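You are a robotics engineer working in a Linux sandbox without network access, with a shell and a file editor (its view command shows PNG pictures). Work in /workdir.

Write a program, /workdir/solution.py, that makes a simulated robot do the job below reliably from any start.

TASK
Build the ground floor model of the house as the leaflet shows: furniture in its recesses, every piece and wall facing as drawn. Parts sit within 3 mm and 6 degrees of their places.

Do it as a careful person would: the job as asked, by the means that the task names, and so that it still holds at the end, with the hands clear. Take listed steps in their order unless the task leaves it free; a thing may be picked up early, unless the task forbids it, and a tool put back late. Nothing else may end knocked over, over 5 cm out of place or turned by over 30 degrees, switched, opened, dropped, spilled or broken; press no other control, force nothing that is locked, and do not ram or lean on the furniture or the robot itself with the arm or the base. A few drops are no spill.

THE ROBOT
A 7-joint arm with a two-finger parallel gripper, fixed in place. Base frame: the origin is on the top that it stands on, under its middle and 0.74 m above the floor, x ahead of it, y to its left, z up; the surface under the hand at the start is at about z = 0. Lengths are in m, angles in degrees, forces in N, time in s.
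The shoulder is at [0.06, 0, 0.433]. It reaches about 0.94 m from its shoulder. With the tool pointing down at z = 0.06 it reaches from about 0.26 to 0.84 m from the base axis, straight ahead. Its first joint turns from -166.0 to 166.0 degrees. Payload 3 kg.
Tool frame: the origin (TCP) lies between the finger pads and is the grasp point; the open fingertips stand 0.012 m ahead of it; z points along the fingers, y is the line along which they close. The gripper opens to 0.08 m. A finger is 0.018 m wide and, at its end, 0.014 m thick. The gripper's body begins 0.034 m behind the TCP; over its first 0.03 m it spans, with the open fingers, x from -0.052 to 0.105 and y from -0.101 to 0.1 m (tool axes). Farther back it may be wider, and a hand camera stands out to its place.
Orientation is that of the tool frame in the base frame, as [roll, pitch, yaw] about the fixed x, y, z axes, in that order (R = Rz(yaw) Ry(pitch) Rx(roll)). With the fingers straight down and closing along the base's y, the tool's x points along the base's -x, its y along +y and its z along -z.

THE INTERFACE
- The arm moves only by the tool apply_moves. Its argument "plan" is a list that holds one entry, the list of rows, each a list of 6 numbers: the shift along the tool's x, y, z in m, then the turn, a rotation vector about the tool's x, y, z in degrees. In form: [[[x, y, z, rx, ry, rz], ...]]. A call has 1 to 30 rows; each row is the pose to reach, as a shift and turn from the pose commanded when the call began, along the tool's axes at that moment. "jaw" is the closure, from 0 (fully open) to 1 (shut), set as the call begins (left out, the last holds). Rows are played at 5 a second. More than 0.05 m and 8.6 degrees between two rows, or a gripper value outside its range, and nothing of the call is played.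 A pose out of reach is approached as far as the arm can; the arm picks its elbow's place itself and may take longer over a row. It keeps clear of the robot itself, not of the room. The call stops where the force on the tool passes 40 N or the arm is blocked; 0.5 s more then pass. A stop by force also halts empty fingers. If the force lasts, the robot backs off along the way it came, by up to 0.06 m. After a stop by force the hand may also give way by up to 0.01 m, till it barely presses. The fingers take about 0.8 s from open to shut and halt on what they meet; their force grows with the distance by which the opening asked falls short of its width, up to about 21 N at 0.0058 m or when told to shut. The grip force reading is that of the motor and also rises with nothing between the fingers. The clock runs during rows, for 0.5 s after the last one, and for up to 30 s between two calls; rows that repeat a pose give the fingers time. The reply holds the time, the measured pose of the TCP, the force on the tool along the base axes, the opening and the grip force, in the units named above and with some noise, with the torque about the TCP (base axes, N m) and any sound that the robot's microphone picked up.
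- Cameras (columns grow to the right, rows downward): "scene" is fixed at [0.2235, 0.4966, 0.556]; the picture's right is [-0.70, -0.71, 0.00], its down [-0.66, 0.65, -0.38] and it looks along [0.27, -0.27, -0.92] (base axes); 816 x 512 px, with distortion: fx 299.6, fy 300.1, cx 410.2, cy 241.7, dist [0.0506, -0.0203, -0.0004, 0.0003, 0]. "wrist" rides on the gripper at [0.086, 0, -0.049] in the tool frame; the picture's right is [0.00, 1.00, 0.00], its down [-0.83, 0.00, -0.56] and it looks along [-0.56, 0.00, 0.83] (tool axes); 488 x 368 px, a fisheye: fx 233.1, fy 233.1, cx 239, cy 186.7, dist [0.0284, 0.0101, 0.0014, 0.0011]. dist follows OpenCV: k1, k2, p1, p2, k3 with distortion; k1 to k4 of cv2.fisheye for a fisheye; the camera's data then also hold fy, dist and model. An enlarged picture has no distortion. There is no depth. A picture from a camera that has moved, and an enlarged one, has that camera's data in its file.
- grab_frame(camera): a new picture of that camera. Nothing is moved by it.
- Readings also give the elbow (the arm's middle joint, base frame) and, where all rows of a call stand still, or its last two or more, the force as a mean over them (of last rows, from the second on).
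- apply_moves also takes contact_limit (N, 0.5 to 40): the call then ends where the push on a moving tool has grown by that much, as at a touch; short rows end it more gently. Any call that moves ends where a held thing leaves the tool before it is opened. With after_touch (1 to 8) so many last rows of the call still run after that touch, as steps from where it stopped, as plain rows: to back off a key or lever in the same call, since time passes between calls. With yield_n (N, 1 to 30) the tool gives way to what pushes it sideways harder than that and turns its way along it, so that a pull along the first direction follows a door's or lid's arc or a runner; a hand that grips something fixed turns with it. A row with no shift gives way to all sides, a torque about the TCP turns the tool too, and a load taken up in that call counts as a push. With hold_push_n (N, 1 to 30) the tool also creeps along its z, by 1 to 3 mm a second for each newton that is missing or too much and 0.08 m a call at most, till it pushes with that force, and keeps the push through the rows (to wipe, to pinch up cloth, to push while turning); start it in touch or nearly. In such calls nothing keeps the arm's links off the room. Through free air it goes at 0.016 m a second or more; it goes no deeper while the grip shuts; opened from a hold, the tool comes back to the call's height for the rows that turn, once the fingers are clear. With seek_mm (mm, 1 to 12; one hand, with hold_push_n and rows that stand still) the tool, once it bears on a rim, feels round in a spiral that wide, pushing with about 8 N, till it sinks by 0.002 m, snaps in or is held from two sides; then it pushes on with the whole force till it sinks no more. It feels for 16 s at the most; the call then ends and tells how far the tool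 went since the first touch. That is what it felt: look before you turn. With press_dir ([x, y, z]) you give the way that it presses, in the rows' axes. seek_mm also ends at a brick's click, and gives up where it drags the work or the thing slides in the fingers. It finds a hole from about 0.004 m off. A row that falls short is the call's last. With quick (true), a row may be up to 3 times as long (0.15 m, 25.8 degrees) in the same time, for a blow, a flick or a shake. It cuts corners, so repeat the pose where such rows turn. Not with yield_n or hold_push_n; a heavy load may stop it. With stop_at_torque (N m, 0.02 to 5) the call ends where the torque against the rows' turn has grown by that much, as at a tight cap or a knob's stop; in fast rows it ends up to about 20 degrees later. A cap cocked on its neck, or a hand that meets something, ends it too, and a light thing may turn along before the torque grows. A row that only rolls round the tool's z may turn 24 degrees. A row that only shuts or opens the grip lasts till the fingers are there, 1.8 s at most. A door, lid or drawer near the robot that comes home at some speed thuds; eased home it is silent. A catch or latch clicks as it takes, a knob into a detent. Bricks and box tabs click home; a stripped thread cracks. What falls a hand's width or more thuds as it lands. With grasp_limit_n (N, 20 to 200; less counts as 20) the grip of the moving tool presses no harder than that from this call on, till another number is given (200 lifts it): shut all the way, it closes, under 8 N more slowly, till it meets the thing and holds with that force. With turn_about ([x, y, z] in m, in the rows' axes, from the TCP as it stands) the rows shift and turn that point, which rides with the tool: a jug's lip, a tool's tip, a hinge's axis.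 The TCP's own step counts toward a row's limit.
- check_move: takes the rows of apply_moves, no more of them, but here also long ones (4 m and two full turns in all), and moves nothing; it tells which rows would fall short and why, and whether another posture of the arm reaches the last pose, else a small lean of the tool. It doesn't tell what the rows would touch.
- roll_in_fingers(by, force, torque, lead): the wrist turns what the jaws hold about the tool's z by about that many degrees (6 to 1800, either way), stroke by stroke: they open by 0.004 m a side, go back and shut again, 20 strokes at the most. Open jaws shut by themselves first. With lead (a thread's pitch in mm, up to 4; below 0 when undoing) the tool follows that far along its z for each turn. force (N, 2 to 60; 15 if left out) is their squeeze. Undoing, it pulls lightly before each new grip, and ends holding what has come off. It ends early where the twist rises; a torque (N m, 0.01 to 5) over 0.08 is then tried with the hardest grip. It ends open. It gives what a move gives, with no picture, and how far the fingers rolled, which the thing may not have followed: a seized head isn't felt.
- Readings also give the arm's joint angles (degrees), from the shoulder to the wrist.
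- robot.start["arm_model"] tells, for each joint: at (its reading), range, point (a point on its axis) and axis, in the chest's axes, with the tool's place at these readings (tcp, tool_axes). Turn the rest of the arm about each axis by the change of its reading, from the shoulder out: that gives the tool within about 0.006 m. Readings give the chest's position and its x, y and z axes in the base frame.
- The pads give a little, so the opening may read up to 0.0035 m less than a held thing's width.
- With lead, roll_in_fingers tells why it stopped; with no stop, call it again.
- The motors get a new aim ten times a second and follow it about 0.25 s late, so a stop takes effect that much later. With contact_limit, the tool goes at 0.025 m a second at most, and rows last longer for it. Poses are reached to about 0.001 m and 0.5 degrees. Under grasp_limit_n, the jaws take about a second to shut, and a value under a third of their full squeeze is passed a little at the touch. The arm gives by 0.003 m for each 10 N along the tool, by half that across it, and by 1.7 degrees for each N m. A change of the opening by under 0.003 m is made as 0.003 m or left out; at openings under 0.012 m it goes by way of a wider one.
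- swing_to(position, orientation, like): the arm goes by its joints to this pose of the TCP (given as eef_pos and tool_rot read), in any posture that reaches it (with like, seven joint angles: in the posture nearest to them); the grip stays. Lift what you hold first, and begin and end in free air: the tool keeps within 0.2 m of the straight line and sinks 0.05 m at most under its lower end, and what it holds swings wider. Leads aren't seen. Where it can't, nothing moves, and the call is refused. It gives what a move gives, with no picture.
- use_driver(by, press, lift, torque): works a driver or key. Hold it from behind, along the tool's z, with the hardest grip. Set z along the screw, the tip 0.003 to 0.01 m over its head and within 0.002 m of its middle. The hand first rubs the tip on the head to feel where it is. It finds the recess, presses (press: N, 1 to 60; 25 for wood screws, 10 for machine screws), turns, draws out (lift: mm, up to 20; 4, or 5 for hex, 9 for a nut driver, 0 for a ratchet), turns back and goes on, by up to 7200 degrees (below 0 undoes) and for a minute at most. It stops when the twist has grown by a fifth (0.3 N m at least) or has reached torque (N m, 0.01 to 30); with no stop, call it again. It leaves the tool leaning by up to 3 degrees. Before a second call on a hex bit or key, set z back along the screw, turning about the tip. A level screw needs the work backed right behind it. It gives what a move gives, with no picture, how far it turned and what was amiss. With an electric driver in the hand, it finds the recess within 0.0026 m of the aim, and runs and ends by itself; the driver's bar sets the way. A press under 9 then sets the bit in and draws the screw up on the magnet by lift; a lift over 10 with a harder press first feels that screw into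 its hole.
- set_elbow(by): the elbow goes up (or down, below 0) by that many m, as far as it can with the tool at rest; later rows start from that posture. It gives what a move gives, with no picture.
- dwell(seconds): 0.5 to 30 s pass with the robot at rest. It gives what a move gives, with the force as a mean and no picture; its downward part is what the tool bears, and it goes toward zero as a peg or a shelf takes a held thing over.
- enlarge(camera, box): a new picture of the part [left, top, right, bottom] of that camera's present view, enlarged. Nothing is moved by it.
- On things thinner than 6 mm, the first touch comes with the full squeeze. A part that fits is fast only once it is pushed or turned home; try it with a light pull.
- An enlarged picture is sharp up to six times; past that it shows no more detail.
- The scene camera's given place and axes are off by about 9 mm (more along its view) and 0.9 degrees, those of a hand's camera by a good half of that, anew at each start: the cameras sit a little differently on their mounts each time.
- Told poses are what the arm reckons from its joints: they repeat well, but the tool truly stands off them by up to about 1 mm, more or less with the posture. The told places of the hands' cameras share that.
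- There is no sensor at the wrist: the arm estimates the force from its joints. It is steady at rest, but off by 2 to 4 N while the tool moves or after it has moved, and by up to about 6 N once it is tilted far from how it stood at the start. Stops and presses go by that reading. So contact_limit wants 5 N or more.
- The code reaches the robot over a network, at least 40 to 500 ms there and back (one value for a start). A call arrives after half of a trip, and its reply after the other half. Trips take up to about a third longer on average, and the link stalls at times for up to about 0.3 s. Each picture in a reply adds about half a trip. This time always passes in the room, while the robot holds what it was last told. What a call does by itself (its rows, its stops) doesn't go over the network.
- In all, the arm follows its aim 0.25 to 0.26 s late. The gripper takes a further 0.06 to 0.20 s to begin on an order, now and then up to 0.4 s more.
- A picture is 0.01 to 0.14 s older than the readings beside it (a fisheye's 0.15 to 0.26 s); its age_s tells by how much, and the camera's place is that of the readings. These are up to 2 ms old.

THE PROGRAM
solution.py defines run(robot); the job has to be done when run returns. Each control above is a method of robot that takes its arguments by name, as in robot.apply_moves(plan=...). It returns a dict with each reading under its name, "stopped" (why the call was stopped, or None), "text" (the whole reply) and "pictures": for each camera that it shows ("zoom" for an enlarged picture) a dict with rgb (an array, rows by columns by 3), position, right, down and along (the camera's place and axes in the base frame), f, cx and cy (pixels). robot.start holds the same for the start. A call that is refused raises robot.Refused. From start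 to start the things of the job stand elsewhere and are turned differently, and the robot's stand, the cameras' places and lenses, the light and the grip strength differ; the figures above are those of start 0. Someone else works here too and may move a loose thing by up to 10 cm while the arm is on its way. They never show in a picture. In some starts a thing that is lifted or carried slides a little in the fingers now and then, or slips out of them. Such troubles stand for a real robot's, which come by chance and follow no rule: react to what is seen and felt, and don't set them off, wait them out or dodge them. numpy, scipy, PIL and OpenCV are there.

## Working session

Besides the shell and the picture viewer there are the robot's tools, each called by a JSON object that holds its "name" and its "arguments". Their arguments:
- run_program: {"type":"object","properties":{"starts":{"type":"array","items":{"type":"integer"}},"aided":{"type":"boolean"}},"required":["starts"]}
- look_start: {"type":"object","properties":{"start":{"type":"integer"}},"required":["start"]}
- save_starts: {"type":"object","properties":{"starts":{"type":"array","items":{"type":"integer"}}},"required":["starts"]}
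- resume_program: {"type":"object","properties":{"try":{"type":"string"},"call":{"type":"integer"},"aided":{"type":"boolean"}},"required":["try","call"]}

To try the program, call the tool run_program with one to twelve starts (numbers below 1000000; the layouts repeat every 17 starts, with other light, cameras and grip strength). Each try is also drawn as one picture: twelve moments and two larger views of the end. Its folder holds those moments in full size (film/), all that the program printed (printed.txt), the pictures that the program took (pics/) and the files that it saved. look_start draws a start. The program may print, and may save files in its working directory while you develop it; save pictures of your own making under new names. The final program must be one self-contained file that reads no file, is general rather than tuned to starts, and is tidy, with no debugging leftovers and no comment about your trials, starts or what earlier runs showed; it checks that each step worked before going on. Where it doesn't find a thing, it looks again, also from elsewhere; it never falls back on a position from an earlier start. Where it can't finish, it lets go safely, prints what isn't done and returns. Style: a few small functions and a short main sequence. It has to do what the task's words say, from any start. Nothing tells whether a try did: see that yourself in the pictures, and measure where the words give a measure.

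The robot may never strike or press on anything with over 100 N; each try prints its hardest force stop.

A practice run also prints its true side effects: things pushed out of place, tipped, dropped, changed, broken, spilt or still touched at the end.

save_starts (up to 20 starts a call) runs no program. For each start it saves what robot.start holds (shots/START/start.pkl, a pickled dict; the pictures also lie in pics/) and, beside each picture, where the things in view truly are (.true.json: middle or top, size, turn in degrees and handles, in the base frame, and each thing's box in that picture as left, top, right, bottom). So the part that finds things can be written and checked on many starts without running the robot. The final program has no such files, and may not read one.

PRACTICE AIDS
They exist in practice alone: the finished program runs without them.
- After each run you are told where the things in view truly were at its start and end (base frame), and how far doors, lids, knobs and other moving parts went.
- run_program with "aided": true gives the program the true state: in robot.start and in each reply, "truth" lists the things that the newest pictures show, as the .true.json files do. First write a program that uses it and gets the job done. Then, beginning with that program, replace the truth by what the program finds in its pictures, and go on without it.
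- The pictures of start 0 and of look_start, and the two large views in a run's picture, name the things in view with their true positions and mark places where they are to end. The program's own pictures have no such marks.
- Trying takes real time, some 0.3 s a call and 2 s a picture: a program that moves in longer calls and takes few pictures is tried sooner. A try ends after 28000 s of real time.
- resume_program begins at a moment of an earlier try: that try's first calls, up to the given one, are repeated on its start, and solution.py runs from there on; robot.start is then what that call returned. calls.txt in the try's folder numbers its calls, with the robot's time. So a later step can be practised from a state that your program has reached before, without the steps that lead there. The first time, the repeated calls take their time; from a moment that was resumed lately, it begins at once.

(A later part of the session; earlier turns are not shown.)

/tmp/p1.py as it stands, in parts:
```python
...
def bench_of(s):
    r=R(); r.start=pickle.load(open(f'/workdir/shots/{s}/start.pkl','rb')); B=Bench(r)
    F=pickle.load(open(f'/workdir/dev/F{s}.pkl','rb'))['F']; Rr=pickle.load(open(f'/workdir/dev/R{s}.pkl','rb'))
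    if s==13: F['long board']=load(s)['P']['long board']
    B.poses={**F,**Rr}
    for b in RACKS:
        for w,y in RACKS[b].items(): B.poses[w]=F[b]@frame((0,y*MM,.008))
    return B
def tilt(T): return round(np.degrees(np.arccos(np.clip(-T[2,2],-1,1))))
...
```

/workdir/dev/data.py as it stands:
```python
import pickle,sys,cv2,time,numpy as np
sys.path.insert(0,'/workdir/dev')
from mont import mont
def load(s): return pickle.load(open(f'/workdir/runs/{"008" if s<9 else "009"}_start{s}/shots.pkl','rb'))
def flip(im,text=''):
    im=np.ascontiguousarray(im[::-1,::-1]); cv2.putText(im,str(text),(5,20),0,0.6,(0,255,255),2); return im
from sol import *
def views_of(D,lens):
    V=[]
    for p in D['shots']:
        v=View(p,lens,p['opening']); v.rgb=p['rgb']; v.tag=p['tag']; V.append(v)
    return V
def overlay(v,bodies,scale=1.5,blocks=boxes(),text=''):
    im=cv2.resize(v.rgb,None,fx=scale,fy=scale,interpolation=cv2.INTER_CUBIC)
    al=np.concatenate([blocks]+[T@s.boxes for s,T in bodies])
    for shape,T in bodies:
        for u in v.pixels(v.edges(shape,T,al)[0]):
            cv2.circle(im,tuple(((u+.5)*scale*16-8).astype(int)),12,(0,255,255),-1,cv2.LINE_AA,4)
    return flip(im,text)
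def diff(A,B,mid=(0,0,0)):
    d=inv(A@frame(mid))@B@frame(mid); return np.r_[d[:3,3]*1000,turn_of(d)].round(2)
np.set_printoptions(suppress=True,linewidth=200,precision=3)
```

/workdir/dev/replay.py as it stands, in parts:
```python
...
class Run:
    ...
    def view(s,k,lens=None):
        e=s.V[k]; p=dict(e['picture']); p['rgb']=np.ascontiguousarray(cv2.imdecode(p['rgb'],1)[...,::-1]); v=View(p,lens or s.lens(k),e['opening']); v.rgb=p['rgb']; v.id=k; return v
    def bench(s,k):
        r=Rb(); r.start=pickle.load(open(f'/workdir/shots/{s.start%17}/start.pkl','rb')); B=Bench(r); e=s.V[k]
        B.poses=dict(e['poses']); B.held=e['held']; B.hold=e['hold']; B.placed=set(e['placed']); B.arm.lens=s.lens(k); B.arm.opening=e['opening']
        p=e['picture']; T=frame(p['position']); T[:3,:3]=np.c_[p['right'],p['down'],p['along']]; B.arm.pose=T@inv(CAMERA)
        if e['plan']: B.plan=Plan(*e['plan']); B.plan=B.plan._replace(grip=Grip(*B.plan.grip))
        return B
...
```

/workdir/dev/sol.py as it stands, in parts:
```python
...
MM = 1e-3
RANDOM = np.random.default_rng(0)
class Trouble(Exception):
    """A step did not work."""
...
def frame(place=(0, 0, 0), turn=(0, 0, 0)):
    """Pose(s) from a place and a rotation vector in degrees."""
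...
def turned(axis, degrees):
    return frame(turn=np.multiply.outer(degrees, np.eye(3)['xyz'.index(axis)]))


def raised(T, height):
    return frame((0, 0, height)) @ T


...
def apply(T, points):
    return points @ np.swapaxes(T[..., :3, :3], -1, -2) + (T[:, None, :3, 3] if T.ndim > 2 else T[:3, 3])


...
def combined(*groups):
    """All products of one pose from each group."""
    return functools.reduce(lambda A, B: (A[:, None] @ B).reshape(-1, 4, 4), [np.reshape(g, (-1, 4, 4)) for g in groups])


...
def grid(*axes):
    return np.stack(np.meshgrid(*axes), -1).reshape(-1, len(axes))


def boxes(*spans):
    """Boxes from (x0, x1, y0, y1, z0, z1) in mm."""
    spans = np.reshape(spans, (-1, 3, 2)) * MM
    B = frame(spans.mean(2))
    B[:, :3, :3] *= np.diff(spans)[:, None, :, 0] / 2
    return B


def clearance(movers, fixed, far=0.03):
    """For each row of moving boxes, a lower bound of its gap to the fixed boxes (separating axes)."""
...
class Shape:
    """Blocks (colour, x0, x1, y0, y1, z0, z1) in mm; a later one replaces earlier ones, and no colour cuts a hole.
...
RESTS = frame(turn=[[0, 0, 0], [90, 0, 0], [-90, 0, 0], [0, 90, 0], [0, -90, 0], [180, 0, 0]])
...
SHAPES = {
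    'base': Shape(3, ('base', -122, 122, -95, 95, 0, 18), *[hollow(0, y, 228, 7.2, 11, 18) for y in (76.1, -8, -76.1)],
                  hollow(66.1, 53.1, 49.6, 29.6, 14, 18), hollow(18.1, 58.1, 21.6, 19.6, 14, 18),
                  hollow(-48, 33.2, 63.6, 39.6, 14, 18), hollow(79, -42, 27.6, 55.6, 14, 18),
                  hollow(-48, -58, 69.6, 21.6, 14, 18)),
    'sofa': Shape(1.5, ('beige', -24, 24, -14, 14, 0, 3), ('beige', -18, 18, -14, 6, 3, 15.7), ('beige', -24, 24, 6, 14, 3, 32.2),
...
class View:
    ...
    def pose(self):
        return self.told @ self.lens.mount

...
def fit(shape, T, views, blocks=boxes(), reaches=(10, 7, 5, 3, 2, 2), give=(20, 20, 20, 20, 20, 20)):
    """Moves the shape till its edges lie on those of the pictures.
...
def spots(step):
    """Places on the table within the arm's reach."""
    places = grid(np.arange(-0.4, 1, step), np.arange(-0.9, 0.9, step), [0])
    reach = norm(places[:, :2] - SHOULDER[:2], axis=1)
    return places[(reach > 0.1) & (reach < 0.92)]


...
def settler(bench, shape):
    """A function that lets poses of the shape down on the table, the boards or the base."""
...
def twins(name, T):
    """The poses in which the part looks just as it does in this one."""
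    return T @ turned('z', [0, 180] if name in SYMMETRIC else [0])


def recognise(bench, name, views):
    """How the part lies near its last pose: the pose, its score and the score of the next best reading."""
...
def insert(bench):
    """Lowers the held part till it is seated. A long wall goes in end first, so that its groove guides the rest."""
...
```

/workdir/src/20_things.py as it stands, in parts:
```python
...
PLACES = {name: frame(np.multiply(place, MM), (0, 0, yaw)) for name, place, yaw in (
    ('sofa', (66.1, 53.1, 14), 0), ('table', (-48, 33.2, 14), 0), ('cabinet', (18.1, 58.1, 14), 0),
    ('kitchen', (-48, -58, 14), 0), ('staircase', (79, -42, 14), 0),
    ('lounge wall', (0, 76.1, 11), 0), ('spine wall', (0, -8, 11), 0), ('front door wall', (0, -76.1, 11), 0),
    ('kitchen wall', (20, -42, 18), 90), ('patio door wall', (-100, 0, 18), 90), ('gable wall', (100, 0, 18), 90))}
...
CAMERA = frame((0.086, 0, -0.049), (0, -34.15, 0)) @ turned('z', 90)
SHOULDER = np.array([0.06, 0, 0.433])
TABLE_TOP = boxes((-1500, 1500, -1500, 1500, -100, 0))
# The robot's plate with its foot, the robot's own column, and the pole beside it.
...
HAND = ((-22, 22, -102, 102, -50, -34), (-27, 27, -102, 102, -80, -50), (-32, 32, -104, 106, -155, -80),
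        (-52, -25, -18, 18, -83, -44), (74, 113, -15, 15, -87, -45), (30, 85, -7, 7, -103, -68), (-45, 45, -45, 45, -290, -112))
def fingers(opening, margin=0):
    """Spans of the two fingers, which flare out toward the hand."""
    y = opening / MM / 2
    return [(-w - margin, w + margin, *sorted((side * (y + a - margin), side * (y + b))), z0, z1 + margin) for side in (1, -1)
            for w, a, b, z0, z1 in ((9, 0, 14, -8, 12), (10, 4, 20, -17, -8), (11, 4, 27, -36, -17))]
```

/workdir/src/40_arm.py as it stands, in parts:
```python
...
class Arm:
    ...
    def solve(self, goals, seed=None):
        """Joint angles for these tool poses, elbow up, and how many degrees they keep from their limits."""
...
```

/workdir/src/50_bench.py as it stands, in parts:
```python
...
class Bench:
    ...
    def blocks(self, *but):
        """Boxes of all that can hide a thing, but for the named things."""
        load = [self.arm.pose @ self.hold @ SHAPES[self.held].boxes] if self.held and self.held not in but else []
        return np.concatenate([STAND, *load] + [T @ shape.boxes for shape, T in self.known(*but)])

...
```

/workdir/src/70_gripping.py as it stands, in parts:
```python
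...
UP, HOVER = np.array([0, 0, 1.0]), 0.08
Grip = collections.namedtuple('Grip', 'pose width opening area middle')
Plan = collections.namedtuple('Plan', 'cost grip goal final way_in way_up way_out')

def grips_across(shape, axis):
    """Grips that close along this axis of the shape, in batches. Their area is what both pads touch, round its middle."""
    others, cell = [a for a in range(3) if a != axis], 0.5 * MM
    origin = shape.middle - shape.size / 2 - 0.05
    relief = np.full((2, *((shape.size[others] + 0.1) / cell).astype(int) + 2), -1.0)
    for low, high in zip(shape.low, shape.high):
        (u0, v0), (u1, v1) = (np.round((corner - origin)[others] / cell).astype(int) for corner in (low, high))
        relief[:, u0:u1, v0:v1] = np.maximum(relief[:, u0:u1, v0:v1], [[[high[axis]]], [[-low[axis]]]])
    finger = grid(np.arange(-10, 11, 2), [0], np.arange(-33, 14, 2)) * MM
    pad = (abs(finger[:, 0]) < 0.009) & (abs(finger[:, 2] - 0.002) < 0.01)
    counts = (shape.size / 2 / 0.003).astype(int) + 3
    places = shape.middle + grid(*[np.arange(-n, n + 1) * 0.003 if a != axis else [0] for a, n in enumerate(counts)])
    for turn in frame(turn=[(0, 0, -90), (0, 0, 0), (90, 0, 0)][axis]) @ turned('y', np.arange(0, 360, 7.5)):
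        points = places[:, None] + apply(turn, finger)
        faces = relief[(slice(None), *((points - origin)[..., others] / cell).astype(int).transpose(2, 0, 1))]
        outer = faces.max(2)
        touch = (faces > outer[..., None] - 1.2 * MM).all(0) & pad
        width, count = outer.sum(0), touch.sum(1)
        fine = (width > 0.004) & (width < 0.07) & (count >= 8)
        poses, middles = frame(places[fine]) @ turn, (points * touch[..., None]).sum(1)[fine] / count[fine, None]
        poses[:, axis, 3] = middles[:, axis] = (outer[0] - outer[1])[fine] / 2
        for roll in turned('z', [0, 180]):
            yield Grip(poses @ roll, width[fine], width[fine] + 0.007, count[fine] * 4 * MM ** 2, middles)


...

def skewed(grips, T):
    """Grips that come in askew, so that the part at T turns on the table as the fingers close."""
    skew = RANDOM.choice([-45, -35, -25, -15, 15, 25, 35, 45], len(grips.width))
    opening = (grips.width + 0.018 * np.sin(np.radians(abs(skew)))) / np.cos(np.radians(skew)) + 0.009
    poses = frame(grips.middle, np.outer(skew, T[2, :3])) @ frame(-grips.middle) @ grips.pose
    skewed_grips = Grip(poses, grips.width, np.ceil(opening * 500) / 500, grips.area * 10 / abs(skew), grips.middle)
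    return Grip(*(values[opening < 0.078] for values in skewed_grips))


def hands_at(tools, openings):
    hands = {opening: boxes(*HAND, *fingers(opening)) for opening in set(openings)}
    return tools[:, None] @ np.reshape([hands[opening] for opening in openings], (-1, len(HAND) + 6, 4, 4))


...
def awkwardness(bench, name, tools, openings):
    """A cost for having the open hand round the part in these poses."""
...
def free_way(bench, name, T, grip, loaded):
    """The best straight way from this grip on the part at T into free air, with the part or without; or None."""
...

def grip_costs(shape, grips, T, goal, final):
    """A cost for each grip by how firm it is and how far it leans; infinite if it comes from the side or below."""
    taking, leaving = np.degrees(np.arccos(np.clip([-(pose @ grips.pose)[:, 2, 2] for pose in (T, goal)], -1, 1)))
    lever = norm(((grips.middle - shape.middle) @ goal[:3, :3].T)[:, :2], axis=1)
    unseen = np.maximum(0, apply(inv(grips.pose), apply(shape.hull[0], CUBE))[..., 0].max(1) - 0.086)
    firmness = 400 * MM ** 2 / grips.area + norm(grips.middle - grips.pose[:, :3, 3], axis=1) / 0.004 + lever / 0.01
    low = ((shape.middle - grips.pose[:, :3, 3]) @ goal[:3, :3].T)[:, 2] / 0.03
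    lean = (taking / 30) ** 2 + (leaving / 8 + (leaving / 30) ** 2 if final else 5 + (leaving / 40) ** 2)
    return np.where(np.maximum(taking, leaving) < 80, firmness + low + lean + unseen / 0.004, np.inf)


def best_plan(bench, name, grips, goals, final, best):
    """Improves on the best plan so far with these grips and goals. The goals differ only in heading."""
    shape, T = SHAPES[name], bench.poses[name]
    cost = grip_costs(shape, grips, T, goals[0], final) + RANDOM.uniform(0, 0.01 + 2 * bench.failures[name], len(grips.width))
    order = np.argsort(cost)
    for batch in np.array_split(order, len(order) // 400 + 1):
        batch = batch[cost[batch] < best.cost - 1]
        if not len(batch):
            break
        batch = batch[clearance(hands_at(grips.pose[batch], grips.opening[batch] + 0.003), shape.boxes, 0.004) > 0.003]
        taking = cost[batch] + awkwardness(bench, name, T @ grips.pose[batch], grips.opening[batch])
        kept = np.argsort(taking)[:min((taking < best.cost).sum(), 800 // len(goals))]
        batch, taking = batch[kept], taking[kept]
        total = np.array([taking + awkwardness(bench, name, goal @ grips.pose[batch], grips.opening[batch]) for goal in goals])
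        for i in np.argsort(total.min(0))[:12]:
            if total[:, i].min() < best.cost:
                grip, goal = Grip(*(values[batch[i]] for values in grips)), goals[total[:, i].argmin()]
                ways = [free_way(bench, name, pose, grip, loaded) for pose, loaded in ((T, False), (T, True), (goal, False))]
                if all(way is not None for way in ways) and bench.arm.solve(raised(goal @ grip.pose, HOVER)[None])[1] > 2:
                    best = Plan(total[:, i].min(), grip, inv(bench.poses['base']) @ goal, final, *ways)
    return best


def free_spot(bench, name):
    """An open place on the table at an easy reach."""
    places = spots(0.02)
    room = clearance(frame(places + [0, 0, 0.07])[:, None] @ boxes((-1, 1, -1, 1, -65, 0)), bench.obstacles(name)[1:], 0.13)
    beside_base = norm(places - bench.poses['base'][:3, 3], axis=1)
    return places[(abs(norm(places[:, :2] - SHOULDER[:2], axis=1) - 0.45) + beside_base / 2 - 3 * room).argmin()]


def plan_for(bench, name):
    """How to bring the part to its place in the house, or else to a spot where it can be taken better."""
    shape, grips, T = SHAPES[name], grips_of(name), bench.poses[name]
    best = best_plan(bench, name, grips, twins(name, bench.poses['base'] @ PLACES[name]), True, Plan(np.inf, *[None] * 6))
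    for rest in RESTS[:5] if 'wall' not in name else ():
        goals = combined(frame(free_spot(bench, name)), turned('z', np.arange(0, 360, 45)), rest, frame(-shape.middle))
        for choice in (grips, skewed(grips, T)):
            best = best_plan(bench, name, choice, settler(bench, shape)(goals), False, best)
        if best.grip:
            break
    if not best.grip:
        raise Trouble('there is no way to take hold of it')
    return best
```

```bash
cd /workdir && cat > /tmp/d2.py <<'E'
import sys; sys.path.insert(0,'/workdir/dev')
from replay import *
def thick(sh,t): return Shape(3,*[(b[0],b[1],b[2],-t/2,t/2,b[5],b[6]) for b in sh.blocks])
for run in ('016_start0','016_start3','016_start5'):
    R=Run(run)
    for m in re.finditer(r'fit take (.* wall) v \[(\d+)\]',R.text):
        n,k=m[1],int(m[2]); B=R.bench(k); v=R.view(k); T=B.poses[n]; s=np.sign((inv(T)@v.pose)[0,3])
        out=[]
        for t in (6,6.2,6.4):
            F,q=fit(thick(SHAPES[n],t),T,[v],B.blocks(n),(14,10,7,5,3,2),(2,)*6); out+= [(diff(T,F)[[0,2,4]]*[s,1,s]).round(1),round(q,2)]
        print(n[:6],*out)
E
python3 /tmp/d2.py
```

```text
lounge [0.5 0.3 0.4] 0.82 [0.3 0.  0.5] 0.8 [ 0.1 -0.3  0.6] 0.8
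spine  [ 0.5 -0.   0.5] 0.83 [ 0.3 -0.4  0.6] 0.83 [ 0.1 -0.6  0.7] 0.81
front  [ 2.9  2.6 -1.7] 0.85 [ 1.7  1.8 -0.7] 0.85 [0.8 0.5 0.1] 0.87
front  [ 3.3  3.4 -2.3] 0.82 [ 1.3  2.6 -0.6] 0.84 [0.6 1.2 0.1] 0.86
front  [ 2.8  3.2 -1.9] 0.79 [ 2.4  3.1 -1.6] 0.83 [ 2.   2.7 -1.4] 0.86
front  [ 1.2  1.9 -0.2] 0.85 [0.7 1.1 0.1] 0.87 [0.4 0.8 0.2] 0.83
kitche [ 0.9  1.  -0.2] 0.91 [0.  0.3 0.2] 0.91 [-0.8 -0.4  0.5] 0.82
patio  [ 1.1  1.4 -0.2] 0.87 [0.4 0.6 0.2] 0.86 [-0.2 -0.1  0.5] 0.86
gable  [ 1.9  1.9 -0.6] 0.87 [ 1.2  1.1 -0.2] 0.87 [0.6 0.4 0.2] 0.86
lounge [0.7 1.3 0.7] 0.77 [-0.4  0.8  1.2] 0.78 [-1.8 -0.2  1.7] 0.78
spine  [1.1 2.  0.8] 0.82 [-0.   1.2  1. ] 0.82 [-1.2  0.4  1.3] 0.84
front  [ 0.2 -0.7  0.5] 0.82 [ 0.1 -0.9  0.6] 0.79 [ 0.  -1.   0.7] 0.75
kitche [ 0.3 -0.  -0. ] 0.8 [-0.4 -0.5  0.2] 0.76 [-0.9 -0.8  0.4] 0.67
patio  [-0.5 -0.7  0.4] 0.76 [-0.7 -0.9  0.5] 0.69 [-0.4 -0.5  0.3] 0.6
gable  [ 0.1  0.8 -0.1] 0.82 [-0.6  0.2  0.4] 0.8 [-1.5 -0.8  1. ] 0.8
lounge [0.1 0.  0.1] 0.86 [-0.4 -0.7  0.4] 0.84 [-1.1 -1.6  0.6] 0.81
spine  [ 0.2 -0.3 -0.2] 0.83 [-0.2 -1.   0.2] 0.84 [-0.4 -1.2  0.3] 0.83
front  [-0.3 -0.2  0.4] 0.87 [-0.7 -0.5  0.6] 0.85 [-1.2 -1.4  1. ] 0.82
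kitche [ 1.4 -0.5 -1.5] 0.81 [ 1.3 -0.7 -1.5] 0.81 [-0.1 -2.  -0.3] 0.78
patio  [ 1.  -0.4 -0.8] 0.83 [ 1.2 -1.2 -1.5] 0.82 [ 1.  -1.6 -1.3] 0.76
gable  [ 0.3  0.2 -0.4] 0.89 [-0.1 -0.4  0. ] 0.86 [-0.6 -1.   0.4] 0.8
```

```bash
cd /workdir && python3 - <<'E'
def sub(f,a,b,n=1):
    s=open(f).read(); assert s.count(a)>=1,(f,a); open(f,'w').write(s.replace(a,b) if n==0 else s.replace(a,b,n))
def cut(f,a,b,new):
    s=open(f).read(); i=s.index(a); j=s.index(b,i) if b else len(s); open(f,'w').write(s[:i]+new+s[j:])
f='src/70_gripping.py'
cut(f,'def grips_across(','def skewed(','''def relief_of(shape, axis, start, end):
    """A function that tells, for points, how far the shape's slice between start and end reaches both ways along the axis."""
    others, cell = [a for a in range(3) if a != axis], 0.5 * MM
    origin = shape.middle - shape.size / 2 - 0.06
    relief = np.full((2, *((shape.size[others] + 0.12) / cell).astype(int) + 2), -1.0)
    for low, high in zip(shape.low, shape.high):
        (u0, v0), (u1, v1) = (np.round((corner - origin)[others] / cell).astype(int) for corner in (low, high))
        if min(high[axis], end) > max(low[axis], start) + 1e-6:
            relief[:, u0:u1, v0:v1] = np.maximum(relief[:, u0:u1, v0:v1], [[[min(high[axis], end)]], [[-max(low[axis], start)]]])
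    return lambda points: relief[(slice(None), *((points - origin)[..., others] / cell).astype(int).transpose(2, 0, 1))]


def grips_across(shape, axis, start=-1, end=1):
    """Grips that close along this axis on a slice of the shape, in batches. Their area is what both pads touch."""
    relief = relief_of(shape, axis, start, end)
    beside = relief_of(shape, axis, start - 0.02, start), relief_of(shape, axis, end, end + 0.02)
    finger = grid(np.arange(-10, 11, 2), [0], np.arange(-33, 14, 2)) * MM
    pad = (abs(finger[:, 0]) < 0.009) & (abs(finger[:, 2] - 0.002) < 0.01)
    steps = np.select([shape.size < 0.01, shape.size > 0.15], [0.001, 0.006], 0.002)
    counts = ((shape.size / 2 + 0.012) / steps).astype(int) * (np.arange(3) != axis)
    places = shape.middle + grid(*[np.arange(-n, n + 1) for n in counts]) * steps
    for turn in frame(turn=[(0, 0, -90), (0, 0, 0), (90, 0, 0)][axis]) @ turned('y', np.arange(0, 360, 7.5)):
        points = places[:, None] + apply(turn, finger)
        faces = relief(points)
        outer = faces.max(2)
        touch = (faces > outer[..., None] - 1.2 * MM).all(0) & pad
        width, count = outer.sum(0), touch.sum(1)
        fine = (width > 0.004) & (width < 0.07) & (count >= 5)
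        fine[fine] = np.max([other(points[fine])[0] for other in beside], (0, 2)) < -0.5
        poses, middles = frame(places[fine]) @ turn, (points * touch[..., None]).sum(1)[fine] / count[fine, None]
        poses[:, axis, 3] = middles[:, axis] = (outer[0] - outer[1])[fine] / 2
        for roll in turned('z', [0, 180]):
            yield Grip(poses @ roll, width[fine], width[fine] + 0.007, count[fine] * 4 * MM ** 2, middles)


@functools.cache
def grips_of(name):
    """Grips across the whole part and, on a wall, with a finger in a door or window; these can stand a fallen wall up."""
    shape = SHAPES[name]
    jambs = [-1, *[x * MM for colour, x0, x1, *_ in shape.blocks if not colour and x1 - x0 > 20 for x in (x0, x1)], 1]
    slices = {(axis, -1, 1) for axis in range(3)} | {(0, *pair) for pair in zip(jambs[::2], jambs[1::2])}
    return Grip(*map(np.concatenate, zip(*[part for cut in sorted(slices) for part in grips_across(shape, *cut)])))


''')
cut(f,'def grip_costs(','def free_spot(','''def grip_costs(shape, grips, T, goal, final):
    """A cost for each grip by how firm it is and how far it leans; infinite if it would take the hand into the table."""
    tools = [pose @ grips.pose for pose in (T, goal)]
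    taking, leaving = np.degrees(np.arccos(np.clip([-tool[:, 2, 2] for tool in tools], -1, 1)))
    hand = boxes(*HAND, *fingers(0.01))[:, :3].transpose(1, 0, 2).reshape(3, -1)
    heights = [(tool[:, 2, :3] @ hand).reshape(len(tool), -1, 4) for tool in tools]
    lowest = np.min([tool[:, 2, 3] + (h[..., 3] - abs(h[..., :3]).sum(2)).min(1) for tool, h in zip(tools, heights)], 0)
    lever = norm(((grips.middle - shape.middle) @ goal[:3, :3].T)[:, :2], axis=1)
    reach = (shape.middle - grips.pose[:, :3, 3]) * grips.pose[:, :3, 0] + abs(grips.pose[:, :3, 0]) * shape.size / 2
    unseen = np.maximum(0, reach.sum(1) - CAMERA[0, 3])
    firmness = 400 * MM ** 2 / grips.area + norm(grips.middle - grips.pose[:, :3, 3], axis=1) / 0.004 + lever / 0.01
    low = ((shape.middle - grips.pose[:, :3, 3]) @ goal[:3, :3].T)[:, 2] / 0.03
    lean = (taking / 30) ** 2 + (leaving / 8 + (leaving / 30) ** 2 + unseen / 0.004 if final else 5 + (leaving / 40) ** 2)
    return np.where((np.maximum(taking, leaving) < 80) & (lowest > 0.5 * MM), firmness + low + lean, np.inf)


def best_plan(bench, name, grips, goals, final, best):
    """Improves on the best plan so far with these grips and goals. The goals differ only in heading."""
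    shape, T = SHAPES[name], bench.poses[name]
    cost = grip_costs(shape, grips, T, goals[0], final) + RANDOM.uniform(0, 0.01 + bench.failures[name], len(grips.width))
    order = np.argsort(cost)
    for batch in np.array_split(order, len(order) // 400 + 1):
        batch = batch[cost[batch] < best.cost - 1]
        if not len(batch):
            break
        gaps = clearance(hands_at(grips.pose[batch], grips.opening[batch] + 0.003), shape.boxes, 0.004)
        batch, gaps = batch[gaps > 1.5 * MM], gaps[gaps > 1.5 * MM]
        taking = cost[batch] + 0.012 / gaps - 3 + awkwardness(bench, name, T @ grips.pose[batch], grips.opening[batch])
        kept = np.argsort(taking)[:min((taking < best.cost).sum(), 800 // len(goals))]
        batch, taking = batch[kept], taking[kept]
        total = np.array([taking + awkwardness(bench, name, goal @ grips.pose[batch], grips.opening[batch]) for goal in goals])
        for i in np.argsort(total.min(0))[:12]:
            if total[:, i].min() < best.cost:
                grip, goal = Grip(*(values[batch[i]] for values in grips)), goals[total[:, i].argmin()]
                ways = [free_way(bench, name, pose, grip, loaded) for pose, loaded in ((T, False), (T, True), (goal, False))]
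                if all(way is not None for way in ways) and bench.arm.solve(raised(goal @ grip.pose, HOVER)[None])[1] > 2:
                    best = Plan(total[:, i].min(), grip, inv(bench.poses['base']) @ goal, final, *ways)
    return best


''')
cut(f,'def plan_for(',None,'''def plan_for(bench, name):
    """How to bring the part to its place in the house, or else to a spot where it can be taken better."""
    shape, grips, T = SHAPES[name], grips_of(name), bench.poses[name]
    best = best_plan(bench, name, grips, twins(name, bench.poses['base'] @ PLACES[name]), True, Plan(np.inf, *[None] * 6))
    for rest in RESTS[:3 if 'wall' in name else 5]:
        goals = combined(frame(free_spot(bench, name)), turned('z', np.arange(0, 360, 45)), rest, frame(-shape.middle))
        for choice in (grips,) if 'wall' in name else (grips, skewed(grips, T)):
            best = best_plan(bench, name, choice, settler(bench, shape)(goals), False, best)
        if best.grip:
            return best
    raise Trouble('there is no way to take hold of it')
''')
sub(f,"""    places = spots(0.02)
    room""","""    places = spots(0.02)
    places = places[places[:, 0] > 0.15]
    room""")
sub('src/20_things.py',"boxes((-1500, 1500, -1500, 1500, -100, 0))","boxes((-1500, 1500, -1500, 1500, -100, -0.7))")
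E
./build log
cat > /tmp/d3.py <<'E'
import sys; sys.path.insert(0,'/workdir/dev'); sys.path.insert(0,'/tmp')
from replay import *
from p1 import tilt, bench_of
def show(B,n):
  for k in range(4):
    t=time.time()
    try: p=plan_for(B,n)
    except Trouble as e: print(n,'NONE',round(time.time()-t)); return
    g=p.grip; goal=B.poses['base']@p.goal
    print('  ',n,len(grips_of(n).width),'final' if p.final else 'park','c%.1f'%p.cost,'tilt',tilt(B.poses[n]@g.pose),tilt(goal@g.pose),'w%.0f a%.0f'%(g.width*1e3,g.area*1e6),(g.pose[:3,3]*1e3).round(),'goal',(goal[:3,3]*1e3).round(),'up %.1f'%goal[2,2],'cam z %.1f'%(B.poses[n]@g.pose)[2,0],round(time.time()-t))
    B.poses[n]=goal
    if p.final: break
if __name__=='__main__':
  for run,n in (('016_start10','lounge wall'),('016_start0','gable wall')):
    R=Run(run); k=len(R.V)-1; B=R.bench(k); B.poses[n]=recognise(B,n,[R.view(k-1),R.view(k)])[0]; show(B,n)
  B=bench_of(3)
  for n in list(PLACES)[:5]: B.poses[n]=B.poses['base']@PLACES[n]
  for i,n in enumerate(list(PLACES)[5:]):
    B.poses[n]=settler(B,SHAPES[n])(combined(frame((.55,-.3,0),(0,0,i*70)),RESTS[1+i%2],frame(-SHAPES[n].middle)))[0]; show(B,n)
E
python3 /tmp/d3.py
```

```text
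   lounge wall 242826 park c44.1 tilt 16 30 w27 a28 [100.  13.  44.] goal [532.  80.   3.] up 0.0 cam z 0.3 13
   lounge wall 242826 park c18.5 tilt 0 0 w63 a72 [ 0. 11. 32.] goal [500.  49.   3.] up 0.0 cam z -0.0 1
   lounge wall 242826 park c48.0 tilt 52 38 w27 a20 [100.  13.  50.] goal [500.  80.   0.] up 1.0 cam z 0.8 1
   lounge wall 242826 final c5.2 tilt 0 0 w6 a360 [-30.   0.  56.] goal [467. 241.  11.] up 1.0 cam z -0.0 1
   gable wall 181580 park c43.0 tilt 28 45 w43 a24 [ 68. -13.  36.] goal [520. -20.   3.] up 0.0 cam z 0.5 10
   gable wall 181580 park c16.7 tilt 0 0 w56 a72 [  6. -12.  28.] goal [500. -28.   3.] up 0.0 cam z -0.0 1
   gable wall 181580 park c16.7 tilt 0 0 w56 a72 [  6. -12.  28.] goal [500. -28.   3.] up 0.0 cam z -0.0 1
   gable wall 181580 park c16.7 tilt 0 0 w56 a72 [  6. -12.  28.] goal [500. -28.   3.] up 0.0 cam z -0.0 1
lounge wall NONE 10
spine wall NONE 12
front door wall NONE 15
kitchen wall NONE 15
patio door wall NONE 11
gable wall NONE 1
```

```bash
cd /workdir && ls src dev runs && wc -l src/*.py
```

```text
dev:
F0.pkl
F1.pkl
F10.pkl
F11.pkl
F12.pkl
F13.pkl
F14.pkl
F15.pkl
F16.pkl
F2.pkl
F3.pkl
F4.pkl
F5.pkl
F6.pkl
F7.pkl
F8.pkl
F9.pkl
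G.pkl
R0.pkl
R1.pkl
R10.pkl
R11.pkl
R12.pkl
R13.pkl
R14.pkl
R15.pkl
R16.pkl
R2.pkl
R3.pkl
R4.pkl
R5.pkl
R6.pkl
R7.pkl
R8.pkl
R9.pkl
__pycache__
bundle.py
core0.py
core1.py
data.py
dims.py
fix005.npy
hook_collect.py
hook_log.py
hook_track.py
lib0.py
mont.py
par
replay.py
shapes0.py
show.py
sol.py
t1.py
t2.py
t3.py
t4.py
t5.py
t6.py
t7.py
truth.py

runs:
002_start1
003_start15
004_start15
005_start9
006_start6
007_start0
007_start1
008_start0
008_start1
008_start2
008_start3
008_start4
008_start5
008_start6
008_start7
008_start8
009_start10
009_start11
009_start12
009_start13
009_start14
009_start15
009_start16
009_start9
011_start10
012_start10
013_start10
014_start10
015_start10
015_start3
016_start0
016_start10
016_start3
016_start5

src:
10_geometry.py
20_things.py
30_vision.py
40_arm.py
50_bench.py
60_finding.py
70_gripping.py
80_placing.py
90_main.py
  210 src/10_geometry.py
   94 src/20_things.py
  211 src/30_vision.py
  104 src/40_arm.py
  107 src/50_bench.py
  174 src/60_finding.py
  160 src/70_gripping.py
  134 src/80_placing.py
   59 src/90_main.py
 1253 total
```

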